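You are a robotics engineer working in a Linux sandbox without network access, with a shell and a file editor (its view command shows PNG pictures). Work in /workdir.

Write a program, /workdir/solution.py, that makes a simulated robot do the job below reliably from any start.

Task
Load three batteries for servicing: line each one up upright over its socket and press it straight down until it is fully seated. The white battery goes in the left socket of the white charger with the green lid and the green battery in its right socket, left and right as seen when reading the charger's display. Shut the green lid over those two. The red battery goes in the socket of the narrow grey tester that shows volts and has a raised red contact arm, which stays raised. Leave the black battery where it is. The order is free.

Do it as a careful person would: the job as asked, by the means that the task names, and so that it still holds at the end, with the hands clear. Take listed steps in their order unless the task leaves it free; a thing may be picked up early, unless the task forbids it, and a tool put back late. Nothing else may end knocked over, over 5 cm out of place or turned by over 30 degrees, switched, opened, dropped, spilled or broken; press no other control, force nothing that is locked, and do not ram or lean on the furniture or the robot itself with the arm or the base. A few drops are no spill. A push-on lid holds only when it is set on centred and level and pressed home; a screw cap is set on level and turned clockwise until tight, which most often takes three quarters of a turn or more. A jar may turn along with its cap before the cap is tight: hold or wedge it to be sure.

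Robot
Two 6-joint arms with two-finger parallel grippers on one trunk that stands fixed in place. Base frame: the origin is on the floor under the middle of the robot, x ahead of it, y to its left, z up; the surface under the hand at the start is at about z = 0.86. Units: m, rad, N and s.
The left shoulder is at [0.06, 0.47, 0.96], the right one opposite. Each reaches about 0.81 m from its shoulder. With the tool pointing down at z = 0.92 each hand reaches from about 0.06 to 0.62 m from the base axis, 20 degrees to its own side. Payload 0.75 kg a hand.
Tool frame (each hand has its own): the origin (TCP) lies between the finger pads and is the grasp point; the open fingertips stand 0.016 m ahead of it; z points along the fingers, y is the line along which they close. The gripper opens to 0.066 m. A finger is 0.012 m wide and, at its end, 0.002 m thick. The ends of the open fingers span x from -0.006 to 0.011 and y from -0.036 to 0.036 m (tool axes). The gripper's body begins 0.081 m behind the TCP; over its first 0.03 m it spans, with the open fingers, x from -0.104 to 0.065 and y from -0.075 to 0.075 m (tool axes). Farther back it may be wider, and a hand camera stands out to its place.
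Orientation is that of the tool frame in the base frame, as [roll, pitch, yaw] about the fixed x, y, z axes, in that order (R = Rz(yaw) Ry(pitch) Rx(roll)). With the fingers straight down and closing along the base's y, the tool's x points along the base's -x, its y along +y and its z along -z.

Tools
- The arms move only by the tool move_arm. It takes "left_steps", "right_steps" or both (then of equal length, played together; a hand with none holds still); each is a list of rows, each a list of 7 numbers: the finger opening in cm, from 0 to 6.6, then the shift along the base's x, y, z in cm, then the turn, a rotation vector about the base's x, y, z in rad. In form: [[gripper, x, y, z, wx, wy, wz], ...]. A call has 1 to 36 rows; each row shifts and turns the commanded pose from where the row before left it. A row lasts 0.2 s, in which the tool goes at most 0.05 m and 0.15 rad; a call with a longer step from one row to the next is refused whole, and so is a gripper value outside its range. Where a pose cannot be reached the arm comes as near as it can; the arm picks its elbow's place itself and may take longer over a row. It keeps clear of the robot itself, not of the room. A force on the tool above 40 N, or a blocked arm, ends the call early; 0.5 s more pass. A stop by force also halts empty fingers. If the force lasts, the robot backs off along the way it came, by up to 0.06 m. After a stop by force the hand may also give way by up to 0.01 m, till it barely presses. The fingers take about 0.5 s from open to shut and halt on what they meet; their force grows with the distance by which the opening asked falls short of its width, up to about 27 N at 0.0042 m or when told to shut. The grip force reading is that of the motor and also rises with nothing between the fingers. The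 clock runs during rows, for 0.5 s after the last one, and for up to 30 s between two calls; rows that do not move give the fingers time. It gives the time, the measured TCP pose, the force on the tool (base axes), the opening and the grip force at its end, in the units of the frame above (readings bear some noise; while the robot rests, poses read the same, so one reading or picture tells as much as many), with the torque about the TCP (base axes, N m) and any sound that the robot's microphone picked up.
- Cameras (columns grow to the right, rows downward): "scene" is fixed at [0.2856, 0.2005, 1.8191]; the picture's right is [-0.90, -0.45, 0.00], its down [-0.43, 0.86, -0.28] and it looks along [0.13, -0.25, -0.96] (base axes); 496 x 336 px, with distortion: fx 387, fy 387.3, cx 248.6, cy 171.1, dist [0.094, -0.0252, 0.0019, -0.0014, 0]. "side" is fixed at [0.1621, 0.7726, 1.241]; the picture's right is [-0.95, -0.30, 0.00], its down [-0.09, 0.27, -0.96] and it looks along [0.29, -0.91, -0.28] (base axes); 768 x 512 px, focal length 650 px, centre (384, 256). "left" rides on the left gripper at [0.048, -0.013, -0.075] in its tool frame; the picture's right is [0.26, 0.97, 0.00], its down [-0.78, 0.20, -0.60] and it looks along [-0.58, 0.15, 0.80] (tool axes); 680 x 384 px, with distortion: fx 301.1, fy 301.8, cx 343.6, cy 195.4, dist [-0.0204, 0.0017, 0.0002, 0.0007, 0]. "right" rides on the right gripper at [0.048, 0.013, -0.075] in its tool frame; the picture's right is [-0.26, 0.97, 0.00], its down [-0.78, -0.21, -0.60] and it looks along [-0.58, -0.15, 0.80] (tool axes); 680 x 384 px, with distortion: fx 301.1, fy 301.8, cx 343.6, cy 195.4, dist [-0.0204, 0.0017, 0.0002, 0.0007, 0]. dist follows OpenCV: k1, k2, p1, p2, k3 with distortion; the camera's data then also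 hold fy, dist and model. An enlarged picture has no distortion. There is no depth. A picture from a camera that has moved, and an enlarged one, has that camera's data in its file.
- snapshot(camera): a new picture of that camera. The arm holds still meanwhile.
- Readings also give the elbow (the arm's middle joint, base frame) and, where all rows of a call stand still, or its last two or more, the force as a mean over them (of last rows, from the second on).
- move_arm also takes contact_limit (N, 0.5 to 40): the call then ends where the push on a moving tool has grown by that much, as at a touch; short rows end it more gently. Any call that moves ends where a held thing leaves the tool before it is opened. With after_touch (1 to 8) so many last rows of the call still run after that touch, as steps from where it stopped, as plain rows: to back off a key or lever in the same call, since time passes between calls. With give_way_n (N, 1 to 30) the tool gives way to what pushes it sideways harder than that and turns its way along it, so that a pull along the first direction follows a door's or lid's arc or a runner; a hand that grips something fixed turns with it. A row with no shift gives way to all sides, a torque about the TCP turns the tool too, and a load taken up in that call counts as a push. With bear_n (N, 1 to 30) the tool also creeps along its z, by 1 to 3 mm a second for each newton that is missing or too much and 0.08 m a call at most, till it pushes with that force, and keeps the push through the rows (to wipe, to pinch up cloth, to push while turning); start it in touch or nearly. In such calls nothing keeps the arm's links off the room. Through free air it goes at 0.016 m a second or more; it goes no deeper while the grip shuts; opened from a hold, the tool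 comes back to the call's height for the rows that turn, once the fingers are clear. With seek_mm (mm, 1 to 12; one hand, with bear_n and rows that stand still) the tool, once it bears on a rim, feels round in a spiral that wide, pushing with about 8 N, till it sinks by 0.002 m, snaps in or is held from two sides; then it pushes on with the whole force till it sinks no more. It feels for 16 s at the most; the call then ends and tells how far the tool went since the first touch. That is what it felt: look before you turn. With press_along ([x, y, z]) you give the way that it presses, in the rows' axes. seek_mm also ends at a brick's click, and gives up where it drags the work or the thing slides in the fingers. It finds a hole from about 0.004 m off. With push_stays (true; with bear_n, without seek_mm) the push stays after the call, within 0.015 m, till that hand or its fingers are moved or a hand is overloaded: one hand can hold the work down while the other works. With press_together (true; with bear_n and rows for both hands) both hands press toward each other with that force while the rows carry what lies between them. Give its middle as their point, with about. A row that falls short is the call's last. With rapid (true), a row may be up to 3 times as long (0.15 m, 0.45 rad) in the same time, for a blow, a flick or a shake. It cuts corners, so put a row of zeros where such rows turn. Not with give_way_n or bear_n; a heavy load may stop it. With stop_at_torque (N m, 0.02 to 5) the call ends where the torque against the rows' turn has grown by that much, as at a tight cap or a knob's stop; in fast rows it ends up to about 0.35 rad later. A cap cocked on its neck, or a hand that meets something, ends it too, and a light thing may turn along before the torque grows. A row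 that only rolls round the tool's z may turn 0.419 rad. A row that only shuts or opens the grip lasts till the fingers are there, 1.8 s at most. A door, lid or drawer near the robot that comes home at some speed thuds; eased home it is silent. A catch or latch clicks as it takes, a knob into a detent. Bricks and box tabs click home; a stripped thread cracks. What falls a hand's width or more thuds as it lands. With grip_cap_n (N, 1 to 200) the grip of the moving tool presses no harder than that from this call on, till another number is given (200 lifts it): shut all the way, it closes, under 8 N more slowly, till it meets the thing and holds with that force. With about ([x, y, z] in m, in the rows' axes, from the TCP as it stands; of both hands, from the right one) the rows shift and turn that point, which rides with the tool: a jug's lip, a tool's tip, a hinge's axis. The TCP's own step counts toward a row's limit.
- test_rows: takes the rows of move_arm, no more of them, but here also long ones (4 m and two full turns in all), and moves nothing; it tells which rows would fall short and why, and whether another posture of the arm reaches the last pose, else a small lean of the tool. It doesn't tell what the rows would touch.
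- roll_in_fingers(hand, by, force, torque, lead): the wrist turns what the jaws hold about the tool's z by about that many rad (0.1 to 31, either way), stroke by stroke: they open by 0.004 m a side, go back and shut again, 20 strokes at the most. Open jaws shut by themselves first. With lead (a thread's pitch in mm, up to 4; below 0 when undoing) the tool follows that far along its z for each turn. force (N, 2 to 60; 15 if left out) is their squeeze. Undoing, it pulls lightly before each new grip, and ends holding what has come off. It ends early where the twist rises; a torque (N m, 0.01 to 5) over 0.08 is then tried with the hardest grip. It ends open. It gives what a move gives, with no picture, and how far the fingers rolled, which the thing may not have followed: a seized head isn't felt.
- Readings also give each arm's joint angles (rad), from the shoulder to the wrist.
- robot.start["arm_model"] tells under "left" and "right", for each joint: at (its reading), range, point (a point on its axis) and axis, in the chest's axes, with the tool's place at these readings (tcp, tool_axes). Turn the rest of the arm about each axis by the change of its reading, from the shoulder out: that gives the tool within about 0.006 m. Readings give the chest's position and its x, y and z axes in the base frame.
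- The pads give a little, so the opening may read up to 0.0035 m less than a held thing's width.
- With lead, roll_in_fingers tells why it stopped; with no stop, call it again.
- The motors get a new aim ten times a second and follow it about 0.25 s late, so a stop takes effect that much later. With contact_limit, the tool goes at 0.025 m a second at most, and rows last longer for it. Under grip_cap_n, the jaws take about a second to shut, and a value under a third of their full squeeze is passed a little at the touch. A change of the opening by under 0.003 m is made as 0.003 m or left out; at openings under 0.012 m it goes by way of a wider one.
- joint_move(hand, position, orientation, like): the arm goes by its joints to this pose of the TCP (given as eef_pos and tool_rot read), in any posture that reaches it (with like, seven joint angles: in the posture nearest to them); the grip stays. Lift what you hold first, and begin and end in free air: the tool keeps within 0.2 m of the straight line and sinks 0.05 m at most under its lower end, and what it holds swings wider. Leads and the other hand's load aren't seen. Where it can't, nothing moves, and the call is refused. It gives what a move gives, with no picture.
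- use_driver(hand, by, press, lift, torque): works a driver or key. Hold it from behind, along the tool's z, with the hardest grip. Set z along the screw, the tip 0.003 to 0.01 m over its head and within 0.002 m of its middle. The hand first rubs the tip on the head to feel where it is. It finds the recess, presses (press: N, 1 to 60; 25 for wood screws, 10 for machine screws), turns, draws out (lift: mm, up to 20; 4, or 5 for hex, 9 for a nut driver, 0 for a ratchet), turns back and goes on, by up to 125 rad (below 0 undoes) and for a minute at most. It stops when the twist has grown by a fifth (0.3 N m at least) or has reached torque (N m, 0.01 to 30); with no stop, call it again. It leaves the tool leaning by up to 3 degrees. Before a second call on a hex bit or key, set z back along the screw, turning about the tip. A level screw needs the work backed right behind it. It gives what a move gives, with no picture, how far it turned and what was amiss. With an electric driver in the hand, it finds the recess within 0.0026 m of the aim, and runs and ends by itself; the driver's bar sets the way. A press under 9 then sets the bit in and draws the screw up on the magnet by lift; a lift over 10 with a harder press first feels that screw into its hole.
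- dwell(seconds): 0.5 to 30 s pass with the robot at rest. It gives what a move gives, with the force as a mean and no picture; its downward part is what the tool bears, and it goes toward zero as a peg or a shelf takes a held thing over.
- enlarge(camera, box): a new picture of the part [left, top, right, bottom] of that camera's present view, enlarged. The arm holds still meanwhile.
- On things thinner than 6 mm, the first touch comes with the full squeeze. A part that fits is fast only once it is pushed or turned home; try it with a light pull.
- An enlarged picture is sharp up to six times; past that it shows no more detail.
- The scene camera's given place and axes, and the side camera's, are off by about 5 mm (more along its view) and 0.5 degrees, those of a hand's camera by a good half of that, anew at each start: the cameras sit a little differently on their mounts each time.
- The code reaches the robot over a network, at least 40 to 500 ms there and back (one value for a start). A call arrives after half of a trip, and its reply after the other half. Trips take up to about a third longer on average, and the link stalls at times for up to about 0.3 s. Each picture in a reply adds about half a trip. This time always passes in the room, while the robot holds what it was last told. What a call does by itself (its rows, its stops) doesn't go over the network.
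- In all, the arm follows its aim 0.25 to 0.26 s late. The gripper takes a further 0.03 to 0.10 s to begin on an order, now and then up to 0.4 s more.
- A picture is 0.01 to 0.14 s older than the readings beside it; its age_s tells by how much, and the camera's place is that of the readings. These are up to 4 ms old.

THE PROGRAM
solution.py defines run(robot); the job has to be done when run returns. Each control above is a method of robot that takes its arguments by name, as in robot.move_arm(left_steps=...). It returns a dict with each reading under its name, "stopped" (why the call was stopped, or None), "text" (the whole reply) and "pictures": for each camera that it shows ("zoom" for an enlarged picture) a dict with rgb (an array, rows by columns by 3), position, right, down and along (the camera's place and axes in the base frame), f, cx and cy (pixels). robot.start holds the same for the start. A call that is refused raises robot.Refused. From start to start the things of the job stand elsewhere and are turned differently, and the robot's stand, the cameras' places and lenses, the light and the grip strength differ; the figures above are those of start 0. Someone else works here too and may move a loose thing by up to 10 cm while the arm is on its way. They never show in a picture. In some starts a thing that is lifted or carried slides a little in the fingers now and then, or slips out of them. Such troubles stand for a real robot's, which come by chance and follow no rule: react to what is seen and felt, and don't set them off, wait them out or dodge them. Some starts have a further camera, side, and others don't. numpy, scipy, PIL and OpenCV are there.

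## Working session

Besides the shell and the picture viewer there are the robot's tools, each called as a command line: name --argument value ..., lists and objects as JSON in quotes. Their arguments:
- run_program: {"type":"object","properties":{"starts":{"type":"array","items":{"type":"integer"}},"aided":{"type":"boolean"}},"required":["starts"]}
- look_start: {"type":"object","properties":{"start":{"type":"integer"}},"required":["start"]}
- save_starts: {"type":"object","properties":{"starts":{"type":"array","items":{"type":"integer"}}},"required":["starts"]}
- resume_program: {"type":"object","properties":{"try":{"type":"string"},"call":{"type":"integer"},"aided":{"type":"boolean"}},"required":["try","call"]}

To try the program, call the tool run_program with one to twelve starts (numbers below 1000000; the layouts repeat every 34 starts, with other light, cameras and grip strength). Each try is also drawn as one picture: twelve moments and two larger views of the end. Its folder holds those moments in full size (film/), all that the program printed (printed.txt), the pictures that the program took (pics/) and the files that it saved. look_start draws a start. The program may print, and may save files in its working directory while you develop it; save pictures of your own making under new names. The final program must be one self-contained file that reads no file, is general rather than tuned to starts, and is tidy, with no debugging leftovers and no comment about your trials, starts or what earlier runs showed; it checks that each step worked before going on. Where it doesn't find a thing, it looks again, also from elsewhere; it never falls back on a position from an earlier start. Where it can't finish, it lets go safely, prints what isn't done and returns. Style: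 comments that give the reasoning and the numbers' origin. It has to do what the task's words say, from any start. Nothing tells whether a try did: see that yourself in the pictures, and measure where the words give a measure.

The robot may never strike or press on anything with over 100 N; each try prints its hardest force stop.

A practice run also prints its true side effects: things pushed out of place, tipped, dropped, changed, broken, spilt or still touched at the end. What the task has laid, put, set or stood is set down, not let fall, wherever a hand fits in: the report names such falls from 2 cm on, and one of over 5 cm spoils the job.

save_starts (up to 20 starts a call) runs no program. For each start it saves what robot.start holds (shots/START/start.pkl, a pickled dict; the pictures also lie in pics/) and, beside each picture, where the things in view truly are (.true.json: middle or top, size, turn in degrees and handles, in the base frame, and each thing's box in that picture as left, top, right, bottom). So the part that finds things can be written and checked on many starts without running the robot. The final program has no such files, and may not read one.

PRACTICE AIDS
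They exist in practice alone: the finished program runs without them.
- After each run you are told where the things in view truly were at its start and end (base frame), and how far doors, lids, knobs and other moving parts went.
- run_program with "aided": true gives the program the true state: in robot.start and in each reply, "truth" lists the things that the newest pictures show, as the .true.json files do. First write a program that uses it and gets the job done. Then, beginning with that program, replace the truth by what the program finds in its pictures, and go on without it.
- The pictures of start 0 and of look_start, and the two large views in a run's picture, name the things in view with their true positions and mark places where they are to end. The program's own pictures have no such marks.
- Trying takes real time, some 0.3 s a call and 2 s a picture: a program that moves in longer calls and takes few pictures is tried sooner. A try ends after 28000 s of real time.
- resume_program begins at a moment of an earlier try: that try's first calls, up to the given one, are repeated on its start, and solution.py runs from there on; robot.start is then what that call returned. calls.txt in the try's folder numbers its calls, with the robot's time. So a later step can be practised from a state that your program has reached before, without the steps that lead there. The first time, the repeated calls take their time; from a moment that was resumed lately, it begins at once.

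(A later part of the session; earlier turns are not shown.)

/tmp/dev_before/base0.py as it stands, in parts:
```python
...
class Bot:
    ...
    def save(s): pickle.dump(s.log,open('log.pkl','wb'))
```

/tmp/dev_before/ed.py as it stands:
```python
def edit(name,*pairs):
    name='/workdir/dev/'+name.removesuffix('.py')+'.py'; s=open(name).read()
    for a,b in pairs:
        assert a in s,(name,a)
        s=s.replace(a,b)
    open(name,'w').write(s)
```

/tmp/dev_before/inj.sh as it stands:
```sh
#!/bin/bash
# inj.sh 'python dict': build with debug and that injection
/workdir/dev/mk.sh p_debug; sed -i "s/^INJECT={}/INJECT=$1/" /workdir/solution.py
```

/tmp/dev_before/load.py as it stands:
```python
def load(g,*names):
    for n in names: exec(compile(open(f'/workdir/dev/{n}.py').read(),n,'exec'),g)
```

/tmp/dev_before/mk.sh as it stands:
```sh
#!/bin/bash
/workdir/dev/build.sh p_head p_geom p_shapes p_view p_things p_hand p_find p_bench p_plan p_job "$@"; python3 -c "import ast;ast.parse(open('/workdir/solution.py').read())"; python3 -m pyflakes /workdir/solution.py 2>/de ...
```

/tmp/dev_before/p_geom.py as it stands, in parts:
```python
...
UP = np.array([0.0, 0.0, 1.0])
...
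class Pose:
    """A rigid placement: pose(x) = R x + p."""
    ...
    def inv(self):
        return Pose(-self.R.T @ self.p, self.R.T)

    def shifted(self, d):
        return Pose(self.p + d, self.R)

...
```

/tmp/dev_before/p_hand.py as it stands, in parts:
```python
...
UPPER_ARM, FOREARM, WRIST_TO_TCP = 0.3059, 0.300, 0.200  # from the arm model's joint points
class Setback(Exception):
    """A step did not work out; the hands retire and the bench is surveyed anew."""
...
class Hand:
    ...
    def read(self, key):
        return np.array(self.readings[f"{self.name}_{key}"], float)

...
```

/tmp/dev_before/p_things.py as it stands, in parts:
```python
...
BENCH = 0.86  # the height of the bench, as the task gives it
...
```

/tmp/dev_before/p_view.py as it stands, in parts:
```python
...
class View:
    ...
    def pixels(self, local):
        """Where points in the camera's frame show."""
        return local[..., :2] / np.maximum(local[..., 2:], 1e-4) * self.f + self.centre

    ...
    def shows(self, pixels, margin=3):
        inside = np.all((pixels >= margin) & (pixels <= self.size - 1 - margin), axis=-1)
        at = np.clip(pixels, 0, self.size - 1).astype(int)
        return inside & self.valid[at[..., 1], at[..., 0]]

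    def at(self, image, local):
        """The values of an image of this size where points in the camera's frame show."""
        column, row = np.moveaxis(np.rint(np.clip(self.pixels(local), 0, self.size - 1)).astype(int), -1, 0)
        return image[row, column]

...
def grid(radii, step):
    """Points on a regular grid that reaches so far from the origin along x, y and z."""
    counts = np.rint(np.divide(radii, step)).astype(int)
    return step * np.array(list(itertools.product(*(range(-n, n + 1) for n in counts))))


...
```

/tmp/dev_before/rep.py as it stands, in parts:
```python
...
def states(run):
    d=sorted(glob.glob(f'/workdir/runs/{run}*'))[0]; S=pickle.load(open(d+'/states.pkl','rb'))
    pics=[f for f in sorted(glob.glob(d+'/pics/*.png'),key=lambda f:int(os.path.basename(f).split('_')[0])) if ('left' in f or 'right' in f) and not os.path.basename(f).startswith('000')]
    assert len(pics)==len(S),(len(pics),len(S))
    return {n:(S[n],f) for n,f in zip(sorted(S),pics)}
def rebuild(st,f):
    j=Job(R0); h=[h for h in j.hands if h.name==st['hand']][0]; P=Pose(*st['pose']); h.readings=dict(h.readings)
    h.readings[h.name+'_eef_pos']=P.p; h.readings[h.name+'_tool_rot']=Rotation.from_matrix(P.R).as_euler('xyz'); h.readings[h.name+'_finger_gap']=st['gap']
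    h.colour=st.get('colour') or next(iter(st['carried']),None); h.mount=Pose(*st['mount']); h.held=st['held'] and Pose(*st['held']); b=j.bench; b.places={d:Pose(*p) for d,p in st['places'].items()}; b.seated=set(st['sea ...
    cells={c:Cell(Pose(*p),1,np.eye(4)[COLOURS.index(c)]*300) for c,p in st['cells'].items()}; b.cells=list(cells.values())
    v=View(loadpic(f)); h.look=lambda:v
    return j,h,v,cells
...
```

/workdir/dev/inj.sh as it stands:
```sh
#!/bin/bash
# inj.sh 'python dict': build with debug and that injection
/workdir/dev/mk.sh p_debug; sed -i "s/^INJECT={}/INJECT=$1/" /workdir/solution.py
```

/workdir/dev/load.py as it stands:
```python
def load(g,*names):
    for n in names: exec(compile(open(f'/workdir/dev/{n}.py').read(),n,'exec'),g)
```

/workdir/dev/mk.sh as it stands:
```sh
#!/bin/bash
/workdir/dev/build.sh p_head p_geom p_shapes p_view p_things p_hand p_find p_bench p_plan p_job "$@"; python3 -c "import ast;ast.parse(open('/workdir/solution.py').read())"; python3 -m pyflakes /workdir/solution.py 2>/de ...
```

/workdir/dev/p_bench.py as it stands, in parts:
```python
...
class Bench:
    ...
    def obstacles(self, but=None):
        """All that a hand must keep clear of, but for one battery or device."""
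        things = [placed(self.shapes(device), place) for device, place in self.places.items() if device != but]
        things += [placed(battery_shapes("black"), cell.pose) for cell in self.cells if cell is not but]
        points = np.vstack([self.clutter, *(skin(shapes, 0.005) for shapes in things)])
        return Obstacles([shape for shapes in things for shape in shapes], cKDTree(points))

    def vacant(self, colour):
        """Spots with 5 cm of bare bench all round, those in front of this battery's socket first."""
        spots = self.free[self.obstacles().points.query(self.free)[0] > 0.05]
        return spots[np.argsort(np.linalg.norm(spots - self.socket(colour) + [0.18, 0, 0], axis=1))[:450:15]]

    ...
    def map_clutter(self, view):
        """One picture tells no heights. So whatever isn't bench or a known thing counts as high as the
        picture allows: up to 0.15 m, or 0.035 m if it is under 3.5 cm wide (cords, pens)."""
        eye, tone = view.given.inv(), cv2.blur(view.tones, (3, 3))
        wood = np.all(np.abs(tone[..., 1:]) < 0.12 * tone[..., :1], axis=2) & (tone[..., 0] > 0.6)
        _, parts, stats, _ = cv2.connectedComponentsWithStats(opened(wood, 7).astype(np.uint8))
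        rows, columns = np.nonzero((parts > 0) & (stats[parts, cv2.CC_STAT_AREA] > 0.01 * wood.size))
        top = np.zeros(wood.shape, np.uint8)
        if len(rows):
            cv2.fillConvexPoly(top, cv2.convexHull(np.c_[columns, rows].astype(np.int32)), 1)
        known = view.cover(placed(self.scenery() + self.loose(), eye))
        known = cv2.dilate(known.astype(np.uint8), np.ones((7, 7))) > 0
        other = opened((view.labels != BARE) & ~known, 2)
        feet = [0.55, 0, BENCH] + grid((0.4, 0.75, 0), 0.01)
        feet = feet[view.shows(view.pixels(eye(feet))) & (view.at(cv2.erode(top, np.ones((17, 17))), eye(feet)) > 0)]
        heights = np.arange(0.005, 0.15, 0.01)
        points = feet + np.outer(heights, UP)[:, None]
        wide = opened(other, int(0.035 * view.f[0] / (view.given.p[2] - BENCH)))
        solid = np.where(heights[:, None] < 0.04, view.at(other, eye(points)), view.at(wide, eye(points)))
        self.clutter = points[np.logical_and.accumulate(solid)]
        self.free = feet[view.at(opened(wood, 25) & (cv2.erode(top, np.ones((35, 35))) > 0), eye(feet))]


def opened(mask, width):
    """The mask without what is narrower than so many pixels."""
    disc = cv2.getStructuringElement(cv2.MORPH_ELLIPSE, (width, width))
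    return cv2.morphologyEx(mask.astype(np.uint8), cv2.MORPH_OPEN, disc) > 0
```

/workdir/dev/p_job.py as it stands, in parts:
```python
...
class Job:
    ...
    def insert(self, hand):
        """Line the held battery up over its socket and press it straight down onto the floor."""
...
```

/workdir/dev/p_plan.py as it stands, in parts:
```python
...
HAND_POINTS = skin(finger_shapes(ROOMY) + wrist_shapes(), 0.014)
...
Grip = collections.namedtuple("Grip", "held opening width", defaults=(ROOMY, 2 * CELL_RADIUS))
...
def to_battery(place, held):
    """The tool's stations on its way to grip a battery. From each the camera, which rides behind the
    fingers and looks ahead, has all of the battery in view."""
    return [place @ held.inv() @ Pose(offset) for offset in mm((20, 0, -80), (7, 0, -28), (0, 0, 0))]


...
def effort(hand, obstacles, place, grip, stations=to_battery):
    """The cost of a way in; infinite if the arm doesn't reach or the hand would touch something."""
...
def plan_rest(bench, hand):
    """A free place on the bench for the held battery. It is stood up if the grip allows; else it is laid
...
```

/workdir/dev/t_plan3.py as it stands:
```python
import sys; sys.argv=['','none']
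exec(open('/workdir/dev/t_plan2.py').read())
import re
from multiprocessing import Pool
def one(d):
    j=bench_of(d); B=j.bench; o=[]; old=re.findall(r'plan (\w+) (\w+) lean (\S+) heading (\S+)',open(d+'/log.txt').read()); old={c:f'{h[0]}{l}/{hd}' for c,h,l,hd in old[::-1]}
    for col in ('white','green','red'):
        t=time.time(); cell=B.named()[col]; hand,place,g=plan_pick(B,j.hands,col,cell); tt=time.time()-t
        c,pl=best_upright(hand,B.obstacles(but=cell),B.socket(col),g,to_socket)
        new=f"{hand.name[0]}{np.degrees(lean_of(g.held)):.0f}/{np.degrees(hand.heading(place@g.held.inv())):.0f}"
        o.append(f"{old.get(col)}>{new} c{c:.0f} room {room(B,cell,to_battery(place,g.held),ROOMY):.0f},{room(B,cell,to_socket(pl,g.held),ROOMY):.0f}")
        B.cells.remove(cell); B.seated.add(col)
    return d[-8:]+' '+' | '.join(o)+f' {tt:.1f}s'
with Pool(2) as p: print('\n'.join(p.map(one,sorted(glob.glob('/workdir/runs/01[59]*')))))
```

```bash
cd /workdir; cat dev/rep.py; cat > dev/t_rest.py <<'E'
import sys; sys.argv=['','none']
exec(open('/workdir/dev/t_plan2.py').read())
from PIL import Image
d='/workdir/runs/025_start4'
S=pickle.load(open(d+'/states.pkl','rb')); st=S[200]
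j,h,v,c=rebuild(st,d+'/pics/202_scene.png'); B=j.bench; B.map_clutter(v)
eye=v.given.inv(); im=cv2.resize(v.rgb.astype(np.uint8),None,fx=2,fy=2,interpolation=cv2.INTER_CUBIC); im=cv2.copyMakeBorder(im,0,200,0,0,cv2.BORDER_CONSTANT)
def dots(P,col,r=1):
    for u in v.pixels(eye(P)): cv2.circle(im,tuple(int(2*x+1) for x in u),r,col,-1)
cl=B.clutter
dots(B.free,(0,255,0)); dots(cl[cl[:,2]<BENCH+.01],(255,0,255)); dots(B.vacant('red'),(0,0,255),3)
r=plan_rest(B,h); print(r.p,r.R[:,2]); P=to_battery(r,h.held)
dots(P[-1].shifted(.03*UP)(HAND_POINTS),(0,255,255))
O=B.obstacles(); print('effort',effort(h,O,r,Grip(h.held)),[O.points.query(p(HAND_POINTS))[0].min() for p in P], 'span',P[-1](HAND_POINTS).min(0),P[-1](HAND_POINTS).max(0))
Image.fromarray(im).save('/tmp/m2.png')
E
python3 dev/t_rest.py; python3 - <<'E'
import json,glob
for f in glob.glob('/workdir/shots/4/pics/*.true.json')+glob.glob('/workdir/shots/0/pics/*.true.json'):
    T=json.load(open(f)); T=T['things'] if isinstance(T,dict) else T
    for t in T:
        if 'eraser' in t['name']: print(f[-22:],{k:v for k,v in t.items()})
E
```

```text
import sys,time; sys.path.insert(0,'/workdir/dev')
from load import load; load(globals(),'p_head','p_geom','p_shapes','p_view','p_things','p_hand','p_find','p_bench','p_plan','p_job','tools')
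class R0: start=pickle.load(open('/workdir/shots/0/start.pkl','rb'))
def states(run):
    d=sorted(glob.glob(f'/workdir/runs/{run}*'))[0]; S=pickle.load(open(d+'/states.pkl','rb'))
    pics=[f for f in sorted(glob.glob(d+'/pics/*.png'),key=lambda f:int(os.path.basename(f).split('_')[0])) if ('left' in f or 'right' in f) and not os.path.basename(f).startswith('000')]
    assert len(pics)==len(S),(len(pics),len(S))
    return {n:(S[n],f) for n,f in zip(sorted(S),pics)}
def rebuild(st,f):
    j=Job(R0); h=[h for h in j.hands if h.name==st['hand']][0]; P=Pose(*st['pose']); h.readings=dict(h.readings)
    h.readings[h.name+'_eef_pos']=P.p; h.readings[h.name+'_tool_rot']=Rotation.from_matrix(P.R).as_euler('xyz'); h.readings[h.name+'_finger_gap']=st['gap']
    h.colour=st.get('colour') or next(iter(st['carried']),None); h.mount=Pose(*st['mount']); h.held=st['held'] and Pose(*st['held']); b=j.bench; b.places={d:Pose(*p) for d,p in st['places'].items()}; b.seated=set(st['seated']); b.carried=set(st['carried']); b.lid=st.get('lid',LID_OPEN)
    cells={c:Cell(Pose(*p),1,np.eye(4)[COLOURS.index(c)]*300) for c,p in st['cells'].items()}; b.cells=list(cells.values())
    v=View(loadpic(f)); h.look=lambda:v
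    return j,h,v,cells
LAST=[]
_t=track
def track(view,shapes,guesses,shifts,sigma,others=(),*a,**k):
    f=_t(view,shapes,guesses,shifts,sigma,others,*a,**k); LAST.append((f,placed(shapes,f.pose),others)); return f
def crop(v,im,shapes,up,half=(110,90)):
    c=np.mean([v.pixels(s.middle()) for s in shapes],0); c=np.clip(c,half,v.size-half).astype(int)
    return im[(c[1]-half[1])*up:(c[1]+half[1])*up,(c[0]-half[0])*up:(c[0]+half[0])*up]
[0.4775 0.1483 0.867 ] [0.5   0.866 0.   ]
effort 1.2448387569086714 [np.float64(0.02610628676344984), np.float64(0.026318239531871294), np.float64(0.028317083653400382)] span [0.4403 0.1322 0.8649] [0.6101 0.336  1.0956]
```

View /tmp/m2.png

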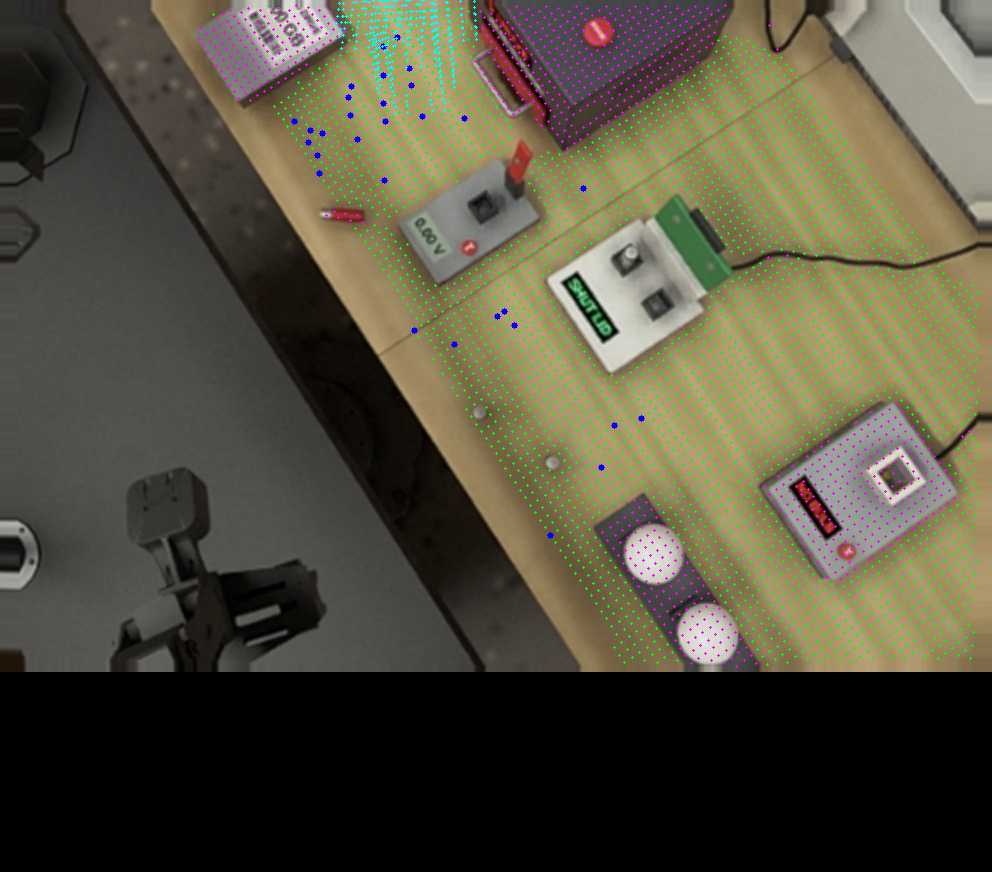

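```bash
cd /workdir; cp dev/p_bench.py /tmp/p_bench_024.py; cat dev/ed.py; python3 - <<'E'
import sys; sys.path.insert(0,'dev')
from ed import edit
edit('p_bench',
('''        picture allows: up to 0.15 m, or 0.035 m if it is under 3.5 cm wide (cords, pens)."""''',
 '''        picture allows: up to 0.15 m, or 0.035 m if it is under 3.5 cm wide (cords, pens). What the edge
        of the picture cuts off is taken to go on along the bench, as far as a hand is long."""'''),
('''        feet = [0.55, 0, BENCH] + grid((0.4, 0.75, 0), 0.01)
        feet = feet[view.shows(view.pixels(eye(feet))) & (view.at(cv2.erode(top, np.ones((17, 17))), eye(feet)) > 0)]
        heights = np.arange(0.005, 0.15, 0.01)
        points = feet + np.outer(heights, UP)[:, None]
''','''        area = [0.55, 0, BENCH] + grid((0.4, 0.75, 0), 0.01)
        feet = area[view.shows(view.pixels(eye(area))) & (view.at(cv2.erode(top, np.ones((17, 17))), eye(area)) > 0)]
        if not len(feet):
            raise Setback("the bench is not to be seen")
        heights = np.arange(0.005, 0.15, 0.01)
        rises = np.outer(heights, UP)[:, None]
'''),
('''        solid = np.where(heights[:, None] < 0.04, view.at(other, eye(points)), view.at(wide, eye(points)))
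        self.clutter = points[np.logical_and.accumulate(solid)]
''','''        solid = np.where(heights[:, None] < 0.04, view.at(other, eye(feet + rises)), view.at(wide, eye(feet + rises)))
        # With x stretched, the nearest foot that shows is one at the same distance from the bench's front.
        away, nearest = cKDTree(feet * [100, 1, 1]).query(area * [100, 1, 1])
        self.clutter = (area + rises)[np.logical_and.accumulate(solid)[:, nearest] & (away < WRIST_TO_TCP)]
'''))
E
sed -n '/def map_clutter/,/^def opened/p' dev/p_bench.py; sed -i 's/cv2.copyMakeBorder(im,0,200,0,0,/cv2.copyMakeBorder(im,200,0,0,0,/; s/tuple(int(2\*x+1) for x in u)/(int(2*u[0]+1),int(2*u[1]+201))/' dev/t_rest.py; python3 dev/t_rest.py
```

```text
def edit(name,*pairs):
    name='/workdir/dev/'+name.removesuffix('.py')+'.py'; s=open(name).read()
    for a,b in pairs:
        assert a in s,(name,a)
        s=s.replace(a,b)
    open(name,'w').write(s)
    def map_clutter(self, view):
        """One picture tells no heights. So whatever isn't bench or a known thing counts as high as the
        picture allows: up to 0.15 m, or 0.035 m if it is under 3.5 cm wide (cords, pens). What the edge
        of the picture cuts off is taken to go on along the bench, as far as a hand is long."""
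        eye, tone = view.given.inv(), cv2.blur(view.tones, (3, 3))
        wood = np.all(np.abs(tone[..., 1:]) < 0.12 * tone[..., :1], axis=2) & (tone[..., 0] > 0.6)
        _, parts, stats, _ = cv2.connectedComponentsWithStats(opened(wood, 7).astype(np.uint8))
        rows, columns = np.nonzero((parts > 0) & (stats[parts, cv2.CC_STAT_AREA] > 0.01 * wood.size))
        top = np.zeros(wood.shape, np.uint8)
        if len(rows):
            cv2.fillConvexPoly(top, cv2.convexHull(np.c_[columns, rows].astype(np.int32)), 1)
        known = view.cover(placed(self.scenery() + self.loose(), eye))
        known = cv2.dilate(known.astype(np.uint8), np.ones((7, 7))) > 0
        other = opened((view.labels != BARE) & ~known, 2)
        area = [0.55, 0, BENCH] + grid((0.4, 0.75, 0), 0.01)
        feet = area[view.shows(view.pixels(eye(area))) & (view.at(cv2.erode(top, np.ones((17, 17))), eye(area)) > 0)]
        if not len(feet):
            raise Setback("the bench is not to be seen")
        heights = np.arange(0.005, 0.15, 0.01)
        rises = np.outer(heights, UP)[:, None]
        wide = opened(other, int(0.035 * view.f[0] / (view.given.p[2] - BENCH)))
        solid = np.where(heights[:, None] < 0.04, view.at(other, eye(feet + rises)), view.at(wide, eye(feet + rises)))
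        # With x stretched, the nearest foot that shows is one at the same distance from the bench's front.
        away, nearest = cKDTree(feet * [100, 1, 1]).query(area * [100, 1, 1])
        self.clutter = (area + rises)[np.logical_and.accumulate(solid)[:, nearest] & (away < WRIST_TO_TCP)]
        self.free = feet[view.at(opened(wood, 25) & (cv2.erode(top, np.ones((35, 35))) > 0), eye(feet))]


def opened(mask, width):
[0.5325 0.2917 0.867 ] [-0.5   -0.866  0.   ]
effort 0.9360945788900407 [np.float64(0.0673653054405198), np.float64(0.0408388201964247), np.float64(0.02441150249449126)] span [0.3999 0.104  0.8649] [0.5697 0.3078 1.0956]
```

View /tmp/m2.png

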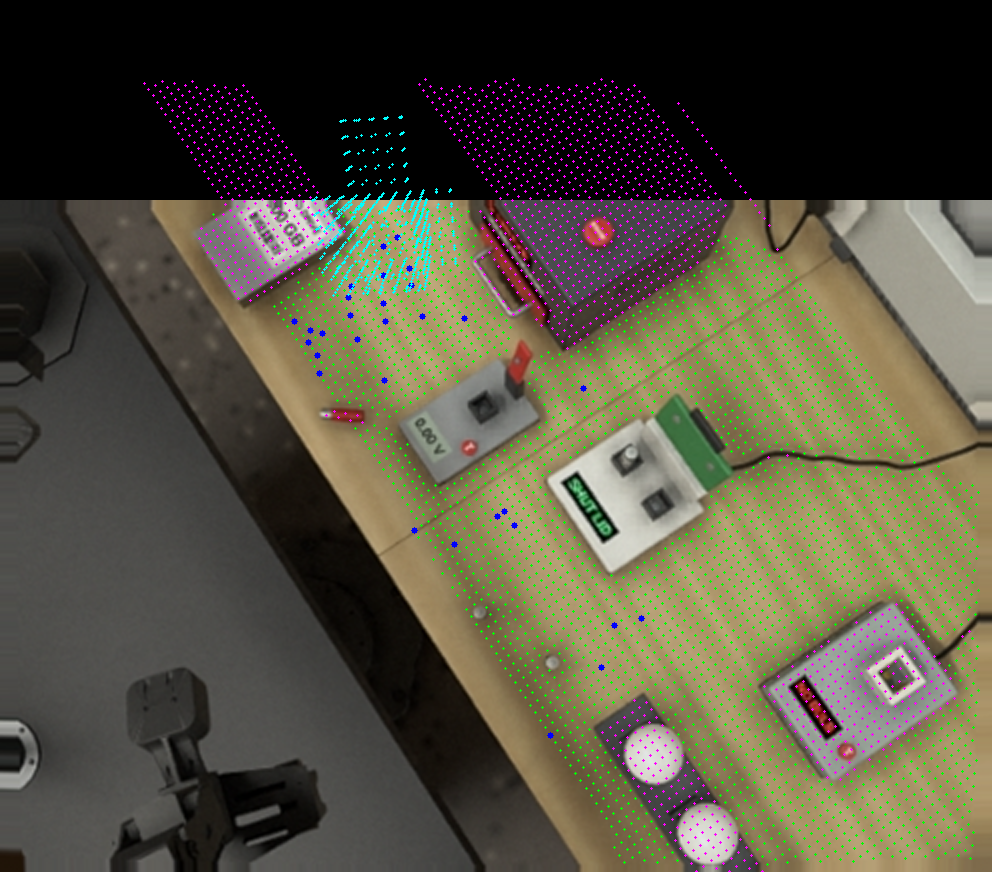

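```bash
cd /workdir; python3 - <<'E'
import sys; sys.path.insert(0,'dev')
from ed import edit
edit('p_bench',
('''        self.free = feet[view.at(opened(wood, 25) & (cv2.erode(top, np.ones((35, 35))) > 0), eye(feet))]
''','''        # A battery is put down only where it will show, 40 pixels (10 cm) inside the picture.
        bare = opened(wood, 25) & (cv2.erode(top, np.ones((35, 35))) > 0)
        self.free = feet[view.at(bare, eye(feet)) & view.shows(view.pixels(eye(feet)), 40)]
'''))
E
cat >> dev/t_rest.py <<'E'
rr=pickle.load(open(d+'/calls.pkl','rb'))[204][2]
off=Pose(*st['pose']).p-np.array(pickle.load(open(d+'/calls.pkl','rb'))[198][2]['left_eef_pos'])
Q=Pose(np.array(rr['left_eef_pos'])+off,Rotation.from_euler('xyz',rr['left_tool_rot']).as_matrix())
seen=cl[v.shows(v.pixels(eye(cl*[1,1,0]+BENCH*UP)))]
for nm,pts in (('seen only',seen),('extended',cl)):
    dd=cKDTree(pts).query(Q(HAND_POINTS))[0]; print(nm,'nearest hand point mm',round(dd.min()*1000,1),Q(HAND_POINTS)[dd.argmin()].round(3),(dd<.01).sum())
E
python3 dev/t_rest.py; python3 dev/t_plan3.py
```

```text
[0.4775 0.1483 0.867 ] [0.5   0.866 0.   ]
effort 1.344478184852561 [np.float64(0.020704226187999844), np.float64(0.026318239531871294), np.float64(0.028317083653400382)] span [0.4403 0.1322 0.8649] [0.6101 0.336  1.0956]
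seen only nearest hand point mm 32.1 [0.625 0.24  1.01 ] 0
extended nearest hand point mm 17.8 [0.634 0.258 1.013] 0
start109 r45/70>r45/70 c3 room 27,11 | r45/-70>r45/-70 c2 room 65,11 | l15/-25>l15/-25 c3 room 27,10 4.6s
start214 r45/-23>r45/-23 c3 room 14,10 | r35/-64>r35/-64 c2 room 71,11 | l15/-26>l15/-26 c3 room 50,10 4.4s
start320 r35/69>r35/69 c3 room 21,11 | r25/137>r25/107 c2 room 19,11 | l15/-25>l15/-25 c3 room 45,10 4.3s
_start39 l45/-9>l45/-9 c2 room 23,11 | r40/63>r40/63 c3 room 14,10 | l15/-46>l15/-46 c3 room 24,11 3.5s
start425 r35/42>r35/42 c2 room 31,11 | r25/136>r25/116 c2 room 21,11 | l15/-24>l15/-24 c3 room 71,10 5.3s
start531 r40/-3>r40/-3 c2 room 23,11 | r25/3>r30/3 c2 room 18,11 | l15/-18>l15/-18 c3 room 69,10 4.6s
start638 r30/50>r30/50 c2 room 19,11 | r20/49>r20/49 c2 room 18,11 | l25/21>l25/21 c3 room 80,10 4.4s
start742 r45/18>r45/18 c3 room 29,11 | r35/27>r35/27 c3 room 34,11 | l20/-15>l20/-15 c3 room 135,10 3.8s
start851 l45/-30>l45/-30 c2 room 32,11 | r45/17>r45/17 c2 room 68,10 | l15/-7>l15/-7 c3 room 83,11 3.9s
start961 r45/27>r45/27 c3 room 22,11 | r35/22>r35/22 c2 room 21,11 | l20/55>l20/55 c3 room 100,10 4.1s
art23675 r35/31>r35/31 c2 room 27,11 | r30/-80>r25/-80 c2 room 74,11 | l35/-71>l35/-71 c2 room 20,10 3.5s
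rt282762 r40/75>r40/75 c3 room 22,10 | r35/-26>r30/-26 c2 room 42,11 | l15/5>l15/5 c3 room 84,10 4.5s
rt462991 r40/7>r40/7 c2 room 21,11 | r30/-56>r30/-46 c2 room 64,11 | l35/-24>l35/-24 c2 room 75,10 3.3s
rt508757 r25/42>r30/41 c2 room 30,11 | r15/22>r20/22 c2 room 39,11 | l30/40>l30/40 c2 room 86,11 4.9s
art54454 r45/25>r45/25 c4 room 30,10 | r35/-41>r35/-41 c2 room 55,11 | l15/-21>l15/-21 c3 room 38,11 5.5s
rt621910 l45/-72>l45/-72 c2 room 36,11 | r40/52>r40/52 c3 room 12,10 | l15/-45>l15/-45 c3 room 19,11 3.9s
rt661844 l45/-8>l45/-8 c2 room 18,11 | r45/-54>r45/-54 c2 room 54,11 | l15/-14>l15/-14 c3 room 52,11 4.7s
rt793970 r35/43>r35/43 c2 room 30,11 | r25/26>r25/26 c2 room 28,11 | l25/42>l25/42 c3 room 86,10 3.8s
rt796870 r40/38>r40/38 c3 room 25,10 | r35/0>r30/-0 c2 room 37,11 | l15/-23>l15/-23 c3 room 31,10 3.6s
rt965857 r45/-13>r45/-13 c3 room 21,10 | r35/28>r30/38 c3 room 27,11 | l20/43>l20/43 c3 room 85,10 3.8s
```

```bash
cd /workdir; python3 - <<'E'
import pickle,numpy as np
C=pickle.load(open('runs/025_start4/calls.pkl','rb')); out={}
for k,a,r in C:
    T=r.get('truth') or []
    T=T['things'] if isinstance(T,dict) else T
    for t in T:
        if 'eraser' in t['name'] or 'drive' in t['name']: out[t['name']]={k:v for k,v in t.items() if k not in('name','box','boxes')}
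for k,v in out.items(): print(k,str(v)[:330])
E
cat >> dev/t_rest.py <<'E'
print(Q.p,Q.R[:,2],Q.R[:,0]); HP=Q(HAND_POINTS)
for x in np.arange(.53,.70,.01):
    row=cl[np.abs(cl[:,0]-x)<.002]; hp=HP[np.abs(HP[:,0]-x)<.005]; lo=hp[hp[:,2].argmin()].round(3) if len(hp) else None
    print(round(x,2),[int(round((row[np.abs(row[:,1]-y)<.002][:,2].max(initial=BENCH)-BENCH)*1000)) for y in np.arange(.04,.36,.04)],lo)
E
python3 dev/t_rest.py | tail -18
```

```text
hard drive {'centre': [0.378, 0.335, 0.873], 'size': [0.101, 0.147, 0.026], 'yaw': -90.0, 'tilt': 0, 'foot_top_z': [0.86, 0.886]}
drive eraser start button {'centre': [0.653, 0.08, 1.003], 'handles': [[0.653, 0.08, 1.006]], 'moves': 'slides', 'axis': [0.0, 0.0, -1.0], 'now': -0.0, 'shut_open': [0.0, 0.003]}
drive eraser drawer {'centre': [0.65, 0.13, 0.888], 'handles': [[0.556, 0.13, 0.896]], 'moves': 'slides', 'axis': [-1.0, 0.0, 0.0], 'now': 0.0, 'shut_open': [0.0, 0.17]}
drive eraser {'centre': [0.693, 0.13, 0.93], 'size': [0.2, 0.21, 0.14], 'yaw': -90.0, 'tilt': 0, 'foot_top_z': [0.86, 1.0]}
drive eraser plug {'centre': [0.886, -0.01, 0.99], 'size': [0.036, 0.04, 0.043], 'yaw': -90.0, 'tilt': 90, 'foot_top_z': [0.97, 1.01]}
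[0.5402 0.2111 0.9478] [-0.1865 -0.585  -0.7893] [ 0.4341  0.6716 -0.6004]
0.53 [0, 0, 0, 0, 0, 0, 0, 0] [0.527 0.211 0.93 ]
0.54 [0, 0, 0, 0, 0, 0, 0, 0] [0.54  0.278 0.967]
0.55 [0, 0, 0, 0, 0, 0, 0, 0] [0.552 0.199 0.934]
0.56 [0, 0, 0, 0, 0, 0, 0, 0] [0.564 0.192 0.936]
0.57 [0, 0, 0, 0, 0, 0, 0, 0] [0.567 0.201 0.947]
0.58 [0, 0, 5, 15, 0, 0, 0, 0] [0.575 0.218 0.949]
0.59 [0, 0, 0, 0, 0, 0, 0, 0] [0.588 0.212 0.951]
0.6 [0, 145, 125, 35, 0, 0, 0, 0] [0.604 0.279 0.968]
0.61 [145, 145, 145, 35, 35, 0, 0, 0] [0.607 0.287 0.979]
0.62 [35, 145, 145, 25, 5, 35, 0, 0] [0.619 0.256 1.   ]
0.63 [35, 145, 145, 145, 35, 0, 0, 0] [0.632 0.249 1.002]
0.64 [35, 145, 145, 145, 145, 0, 0, 0] [0.637 0.266 1.024]
0.65 [0, 145, 145, 145, 145, 145, 145, 145] None
0.66 [35, 145, 145, 145, 145, 145, 145, 145] None
0.67 [145, 145, 145, 145, 145, 145, 145, 145] None
0.68 [145, 145, 145, 145, 145, 145, 145, 145] None
0.69 [145, 145, 145, 145, 145, 145, 145, 145] None
```

```bash
cd /workdir; cp /tmp/p_bench_024.py dev/p_bench.py; python3 - <<'E'
import sys; sys.path.insert(0,'dev')
from ed import edit
edit('p_bench',
('''        feet = [0.55, 0, BENCH] + grid((0.4, 0.75, 0), 0.01)
        feet = feet[view.shows(view.pixels(eye(feet))) & (view.at(cv2.erode(top, np.ones((17, 17))), eye(feet)) > 0)]
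        heights = np.arange(0.005, 0.15, 0.01)
        points = feet + np.outer(heights, UP)[:, None]
''','''        area = [0.55, 0, BENCH] + grid((0.4, 0.75, 0), 0.01)
        shown = view.shows(view.pixels(eye(area)))
        feet = area[shown & (view.at(cv2.erode(top, np.ones((17, 17))), eye(area)) > 0)]
        heights = np.arange(0.005, 0.15, 0.01)
        points, unseen = (part + np.outer(heights, UP)[:, None] for part in (feet, area[~shown]))
'''),
('''        self.clutter = points[np.logical_and.accumulate(solid)]
        self.free = feet[view.at(opened(wood, 25) & (cv2.erode(top, np.ones((35, 35))) > 0), eye(feet))]
''','''        found = points[np.logical_and.accumulate(solid)]
        # A thing may go on beyond the picture's edge. So it is taken to, along the bench (distances in x
        # and z count a hundredfold) and as far as a hand is long.
        away, _ = cKDTree(found * [100, 1, 100]).query(unseen * [100, 1, 100], distance_upper_bound=WRIST_TO_TCP)
        self.clutter = np.vstack([found, unseen[np.isfinite(away)]])
        # A battery is put down only where it will show, 40 pixels (10 cm) inside the picture.
        bare = opened(wood, 25) & (cv2.erode(top, np.ones((35, 35))) > 0)
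        self.free = feet[view.at(bare, eye(feet)) & view.shows(view.pixels(eye(feet)), 40)]
'''))
E
python3 -c "
from scipy.spatial import cKDTree; import numpy as np
print(cKDTree(np.zeros((0,3))).query(np.zeros((2,2,3)),distance_upper_bound=.2)[0].shape, cKDTree(np.ones((3,3))).query(np.zeros((15,0,3)),distance_upper_bound=.2)[0].shape)"
python3 dev/t_rest.py | head -4; python3 dev/t_plan3.py | cut -c1-130
```

```text
(2, 2) (15, 0)
[0.4677 0.2077 0.867 ] [-0.7071 -0.7071  0.    ]
effort 0.8664378130484035 [np.float64(0.05573292031137193), np.float64(0.02803549160300858), np.float64(0.03093648048230742)] span [0.3019 0.0419 0.8649] [0.4892 0.2292 1.0956]
seen only nearest hand point mm 32.1 [0.625 0.24  1.01 ] 0
extended nearest hand point mm 2.8 [0.598 0.27  0.977] 20
start109 r45/70>r45/70 c3 room 27,11 | r45/-70>r45/-70 c2 room 65,11 | l15/-25>l15/-25 c3 room 27,10 6.2s
start214 r45/-23>r45/-23 c3 room 14,10 | r35/-64>r35/-64 c2 room 71,11 | l15/-26>l15/-26 c3 room 50,10 5.1s
start320 r35/69>r35/69 c3 room 21,11 | r25/137>r25/107 c2 room 19,11 | l15/-25>l15/-25 c3 room 45,10 5.5s
_start39 l45/-9>l45/-9 c2 room 23,11 | r40/63>r40/63 c3 room 14,10 | l15/-46>l15/-46 c3 room 24,11 5.0s
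start425 r35/42>r35/42 c2 room 31,11 | r25/136>r25/116 c2 room 21,11 | l15/-24>l15/-24 c3 room 71,10 4.4s
start531 r40/-3>r40/-3 c2 room 23,11 | r25/3>r30/3 c2 room 18,11 | l15/-18>l15/-18 c3 room 69,10 3.7s
start638 r30/50>r30/50 c2 room 19,11 | r20/49>r20/49 c2 room 18,11 | l25/21>l25/21 c3 room 80,10 4.2s
start742 r45/18>r45/18 c3 room 29,11 | r35/27>r35/27 c3 room 34,11 | l20/-15>l20/-15 c3 room 135,10 4.5s
start851 l45/-30>l45/-30 c2 room 32,11 | r45/17>r45/17 c2 room 68,10 | l15/-7>l15/-7 c3 room 83,11 4.4s
start961 r45/27>r45/27 c3 room 22,11 | r35/22>r35/22 c2 room 21,11 | l20/55>l20/55 c3 room 100,10 5.3s
art23675 r35/31>r35/31 c2 room 27,11 | r30/-80>r25/-80 c2 room 74,11 | l35/-71>l35/-71 c2 room 20,10 3.6s
rt282762 r40/75>r40/75 c3 room 22,10 | r35/-26>r30/-26 c2 room 42,11 | l15/5>l15/5 c3 room 84,10 3.8s
rt462991 r40/7>r40/7 c2 room 21,11 | r30/-56>r30/-46 c2 room 64,11 | l35/-24>l35/-24 c2 room 75,10 3.3s
rt508757 r25/42>r30/41 c2 room 30,11 | r15/22>r20/22 c2 room 39,11 | l30/40>l30/40 c2 room 86,11 5.6s
art54454 r45/25>r45/25 c4 room 30,10 | r35/-41>r35/-41 c2 room 55,11 | l15/-21>l15/-21 c3 room 38,11 6.0s
rt621910 l45/-72>l45/-72 c2 room 36,11 | r40/52>r40/52 c3 room 12,10 | l15/-45>l15/-45 c3 room 19,11 4.4s
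rt661844 l45/-8>l45/-8 c2 room 18,11 | r45/-54>r45/-54 c2 room 54,11 | l15/-14>l15/-14 c3 room 52,11 5.9s
rt793970 r35/43>r35/43 c2 room 30,11 | r25/26>r25/26 c2 room 28,11 | l25/42>l25/42 c3 room 86,10 5.8s
rt796870 r40/38>r40/38 c3 room 25,10 | r35/0>r30/-0 c2 room 37,11 | l15/-23>l15/-23 c3 room 31,10 3.9s
rt965857 r45/-13>r45/-13 c3 room 21,10 | r35/28>r30/38 c3 room 27,11 | l20/43>l20/43 c3 room 85,10 3.4s
```

View /tmp/m2.png

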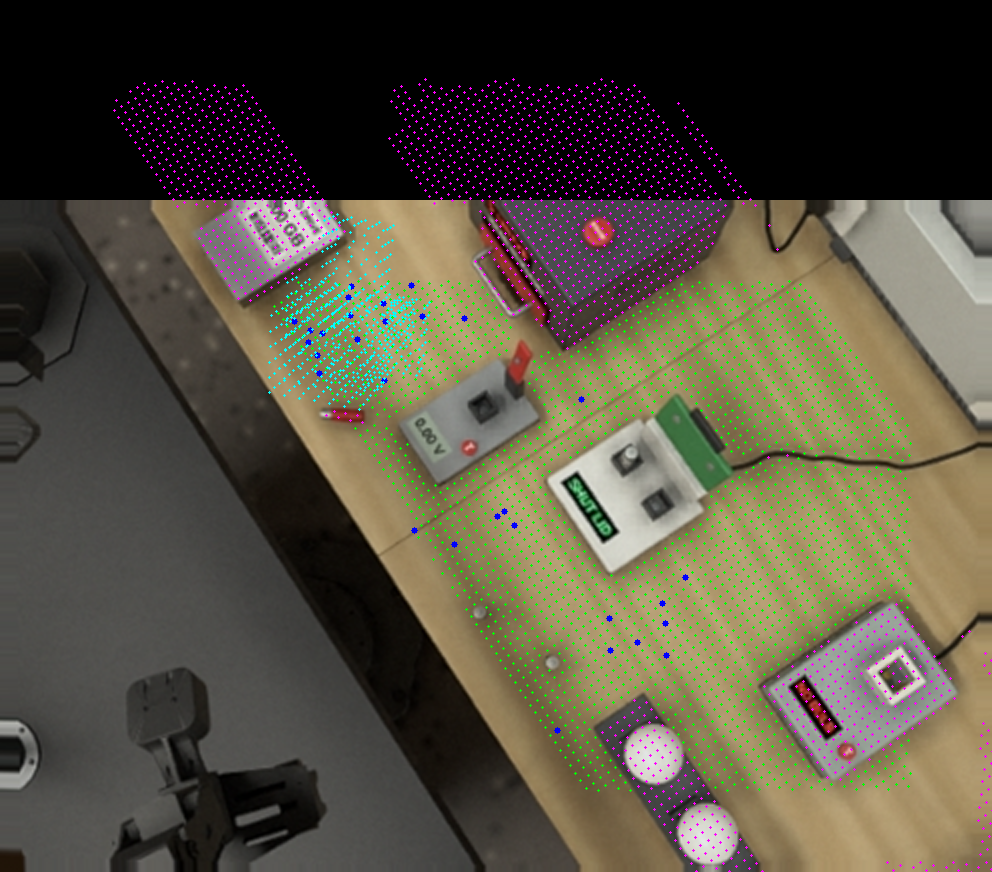

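```bash
cd /workdir; dev/inj.sh "dict(drop=dict(white=('high',.7),green=('high',1.),red=(1,1.)))"
```

```text
(no output)
```

run_program --starts '[4,13,28]' --aided true

```text
start 4: the program ran to its end; ended at 1256 s after 491 calls; force stops 0; side effects: none; picture: runs/026_start4/film.png
truly, at the start (base frame, m): rechargeable battery middle [0.39, -0.131, 0.885], turned -97.0 degrees; battery charger first well top [0.57, -0.12, 0.882], turned -90.0 degrees; rechargeable battery middle [0.373, -0.258, 0.885], turned -144.0 degrees; battery charger second well top [0.57, -0.18, 0.882], turned -90.0 degrees; battery charger lid middle [0.619, -0.15, 0.97], turned to 100.2 degrees (shut 0.0, open 105.0); alkaline battery middle [0.359, 0.09, 0.885], turned -163.0 degrees; battery tester well top [0.47, 0.02, 0.882], turned -90.0 degrees; light bulb middle [0.408, -0.39, 0.917], turned 90.0 degrees; alkaline battery middle [0.34, -0.17, 0.885], turned 90.0 degrees; battery tester contact lid middle [0.518, 0.02, 0.97], turned to 100.1 degrees (shut 0.0, open 105.0); battery tester test button middle [0.432, -0.008, 0.885], slid to -0.0 (shut 0.0, open 0.003); battery tester middle [0.45, 0.02, 0.898], turned -90.0 degrees; light bulb middle [0.408, -0.485, 0.917], turned 90.0 degrees; bulb stand middle [0.408, -0.485, 0.871], turned -90.0 degrees; battery charger middle [0.55, -0.15, 0.896], turned -90.0 degrees; hard drive middle [0.378, 0.335, 0.873], turned -90.0 degrees
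truly, at the end (base frame, m): rechargeable battery middle [0.568, -0.122, 0.907], turned -104.0 degrees; battery charger first well top [0.57, -0.12, 0.882], turned -90.0 degrees; rechargeable battery middle [0.512, -0.179, 0.907], turned -160.0 degrees; battery charger second well top [0.57, -0.18, 0.882], turned -90.0 degrees; battery charger lid middle [0.619, -0.15, 0.97], turned to 101.4 degrees (shut 0.0, open 105.0); alkaline battery middle [0.471, 0.02, 0.907], turned -138.0 degrees; battery tester well top [0.47, 0.02, 0.882], turned -90.0 degrees; alkaline battery middle [0.34, -0.17, 0.885], turned 90.0 degrees; hard drive middle [0.378, 0.335, 0.873], turned -90.0 degrees; light bulb middle [0.408, -0.39, 0.917], turned 90.0 degrees; battery tester test button middle [0.432, -0.008, 0.885], slid to -0.0 (shut 0.0, open 0.003)
truly, parts that move: battery charger lid turns from 0 (shut) to 105 (open) degrees: 100.2 at the start, 100.2 to 101.4 on the way, 101.4 at the end; battery tester contact lid turns from 0 (shut) to 105 (open) degrees: 100.1 at the start, 100.1 to 100.5 on the way, 100.5 at the end; battery tester test button slides from 0 (shut) to 3 (open) mm: -0 at the start, -0 to -0 on the way, -0 at the end; drive eraser start button slides from 0 (shut) to 3 (open) mm: -0 at the start, -0 to -0 on the way, -0 at the end; drive eraser drawer slides from 0 (shut) to 170 (open) mm: 0 at the start, 0 to 0 on the way, 0 at the end; bulb tester test button slides from 0 (shut) to 3 (open) mm: -0 at the start, -0 to -0 on the way, -0 at the end; slide scanner scan button slides from 0 (shut) to 3 (open) mm: -0 at the start, -0 to -0 on the way, -0 at the end; slide scanner drawer slides from 0 (shut) to 90 (open) mm: 0 at the start, 0 to 0 on the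 way, 0 at the end
Setback: the battery has slipped out of the right hand.
Setback: what was taken for the green battery is of another colour.
Setback: the battery has slipped out of the left hand.
Setback: the battery has slipped out of the right hand.
Setback: the green battery is not where it was.
Setback: the green battery is not where it was.
Setback: the green battery is not where it was.
Setback: the green battery is not where it was.
Setback: the green battery is not to be seen.
Setback: the green battery is not where it was.
Not done: the green battery is not loaded.
Not done: the lid is not shut.

start 13: the program ran to its end; ended at 982 s after 448 calls; force stops 1, the hardest at 40 N; side effects: none; picture: runs/026_start13/film.png
truly, at the start (base frame, m): rechargeable battery middle [0.508, -0.131, 0.885], turned 180.0 degrees; battery charger first well top [0.62, -0.12, 0.882], turned -90.0 degrees; rechargeable battery middle [0.462, -0.296, 0.885], turned 89.0 degrees; battery charger second well top [0.62, -0.18, 0.882], turned -90.0 degrees; battery charger lid middle [0.669, -0.15, 0.97], turned to 100.2 degrees (shut 0.0, open 105.0); alkaline battery middle [0.495, 0.176, 0.885], turned 14.0 degrees; battery tester well top [0.52, 0.02, 0.882], turned -90.0 degrees; alkaline battery middle [0.39, -0.17, 0.885], turned 90.0 degrees; battery tester test button middle [0.482, -0.008, 0.885], slid to -0.0 (shut 0.0, open 0.003); light bulb middle [0.458, -0.39, 0.917], turned 90.0 degrees; battery tester contact lid middle [0.568, 0.02, 0.97], turned to 100.1 degrees (shut 0.0, open 105.0); battery tester middle [0.5, 0.02, 0.898], turned -90.0 degrees; light bulb middle [0.458, -0.485, 0.917], turned 90.0 degrees; hard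 drive middle [0.428, 0.335, 0.873], turned -90.0 degrees; battery charger middle [0.6, -0.15, 0.896], turned -90.0 degrees; bulb stand middle [0.458, -0.485, 0.871], turned -90.0 degrees
truly, at the end (base frame, m): rechargeable battery middle [0.62, -0.12, 0.907], turned -154.0 degrees; battery charger first well top [0.62, -0.12, 0.882], turned -90.0 degrees; rechargeable battery middle [0.62, -0.18, 0.907], turned 149.0 degrees; battery charger second well top [0.62, -0.18, 0.882], turned -90.0 degrees; battery charger lid middle [0.628, -0.15, 0.937], turned to 0.4 degrees (shut 0.0, open 105.0); alkaline battery middle [0.521, 0.021, 0.907], turned -99.0 degrees; battery tester well top [0.52, 0.02, 0.882], turned -90.0 degrees; alkaline battery middle [0.39, -0.17, 0.885], turned 90.0 degrees; hard drive middle [0.428, 0.335, 0.873], turned -90.0 degrees; light bulb middle [0.458, -0.39, 0.917], turned 90.0 degrees
truly, parts that move: battery charger lid turns from 0 (shut) to 105 (open) degrees: 100.2 at the start, 0.4 to 100.8 on the way, 0.4 at the end; battery tester test button slides from 0 (shut) to 3 (open) mm: -0 at the start, -0 to -0 on the way, -0 at the end; battery tester contact lid turns from 0 (shut) to 105 (open) degrees: 100.1 at the start, 100.1 to 100.3 on the way, 100.3 at the end; drive eraser start button slides from 0 (shut) to 3 (open) mm: -0 at the start, -0 to -0 on the way, -0 at the end; drive eraser drawer slides from 0 (shut) to 170 (open) mm: 0 at the start, 0 to 0 on the way, 0 at the end; bulb tester test button slides from 0 (shut) to 3 (open) mm: -0 at the start, -0 to -0 on the way, -0 at the end; slide scanner scan button slides from 0 (shut) to 3 (open) mm: -0 at the start, -0 to -0 on the way, -0 at the end; slide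 scanner drawer slides from 0 (shut) to 90 (open) mm: 0 at the start, 0 to 0 on the way, 0 at the end
Setback: the battery has slipped out of the right hand.
Setback: the battery has slipped out of the right hand.
Setback: the battery has slipped out of the left hand.
Setback: the right arm was stopped: stopped in row 3 (right hand): the force on the tool passed its limit at 40 N (the readings are from after the stop); the commanded pose is now the measured one.
Setback: the red battery is not where it was.
Setback: the red battery is not where it was.

start 28: the program ran to its end; ended at 2255 s after 689 calls; force stops 0; side effects: none; picture: runs/026_start28/film.png
truly, at the start (base frame, m): rechargeable battery middle [0.47, -0.037, 0.885], turned -31.0 degrees; battery charger first well top [0.62, -0.07, 0.882], turned -90.0 degrees; rechargeable battery middle [0.485, -0.164, 0.885], turned -31.0 degrees; battery charger second well top [0.62, -0.13, 0.882], turned -90.0 degrees; battery charger lid middle [0.669, -0.1, 0.97], turned to 100.2 degrees (shut 0.0, open 105.0); alkaline battery middle [0.432, 0.291, 0.885], turned -109.0 degrees; battery tester well top [0.52, 0.07, 0.882], turned -90.0 degrees; alkaline battery middle [0.39, -0.12, 0.885], turned 90.0 degrees; battery tester test button middle [0.482, 0.042, 0.885], slid to -0.0 (shut 0.0, open 0.003); battery tester contact lid middle [0.568, 0.07, 0.97], turned to 100.1 degrees (shut 0.0, open 105.0); battery tester middle [0.5, 0.07, 0.898], turned -90.0 degrees; light bulb middle [0.458, -0.34, 0.917], turned 90.0 degrees; hard drive middle [0.428, 0.385, 0.873], turned -90.0 degrees; light bulb middle [0.458, -0.435, 0.917], turned 90.0 degrees; battery charger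 middle [0.6, -0.1, 0.896], turned -90.0 degrees; drive eraser start button middle [0.703, 0.13, 1.003], slid to -0.0 (shut 0.0, open 0.003)
truly, at the end (base frame, m): rechargeable battery middle [0.618, -0.072, 0.907], turned -14.0 degrees; battery charger first well top [0.62, -0.07, 0.882], turned -90.0 degrees; rechargeable battery middle [0.586, -0.117, 0.889], turned -23.0 degrees; battery charger second well top [0.62, -0.13, 0.882], turned -90.0 degrees; battery charger lid middle [0.669, -0.1, 0.97], turned to 100.5 degrees (shut 0.0, open 105.0); alkaline battery middle [0.517, 0.073, 0.907], turned 172.0 degrees; battery tester well top [0.519, 0.071, 0.882], turned -90.0 degrees; alkaline battery middle [0.39, -0.12, 0.885], turned 90.0 degrees; light bulb middle [0.458, -0.34, 0.917], turned 90.0 degrees
truly, parts that move: battery charger lid turns from 0 (shut) to 105 (open) degrees: 100.2 at the start, 100.2 to 100.5 on the way, 100.5 at the end; battery tester test button slides from 0 (shut) to 3 (open) mm: -0 at the start, -0 to -0 on the way, -0 at the end; battery tester contact lid turns from 0 (shut) to 105 (open) degrees: 100.1 at the start, 100.1 to 105 on the way, 105 at the end; drive eraser start button slides from 0 (shut) to 3 (open) mm: -0 at the start, -0 to -0 on the way, -0 at the end; drive eraser drawer slides from 0 (shut) to 170 (open) mm: 0 at the start, 0 to 0 on the way, 0 at the end; bulb tester test button slides from 0 (shut) to 3 (open) mm: -0 at the start, -0 to -0 on the way, -0 at the end; slide scanner scan button slides from 0 (shut) to 3 (open) mm: -0 at the start, -0 to -0 on the way, -0 at the end; slide scanner drawer slides from 0 (shut) to 90 (open) mm: 0 at the start, 0 to 0 on the way, 0 at the end
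Setback: the battery has slipped out of the right hand.
Setback: the battery has slipped out of the right hand.
Setback: the battery has slipped out of the left hand.
Setback: no hand reaches the green battery.
Setback: the green battery is not where it was.
Setback: the green battery is not where it was.
Setback: the green battery is not where it was.
Setback: the green battery is not where it was.
Setback: the green battery is not where it was.
Setback: the green battery is not where it was.
Not done: the green battery is not loaded.
Not done: the lid is not shut.
```

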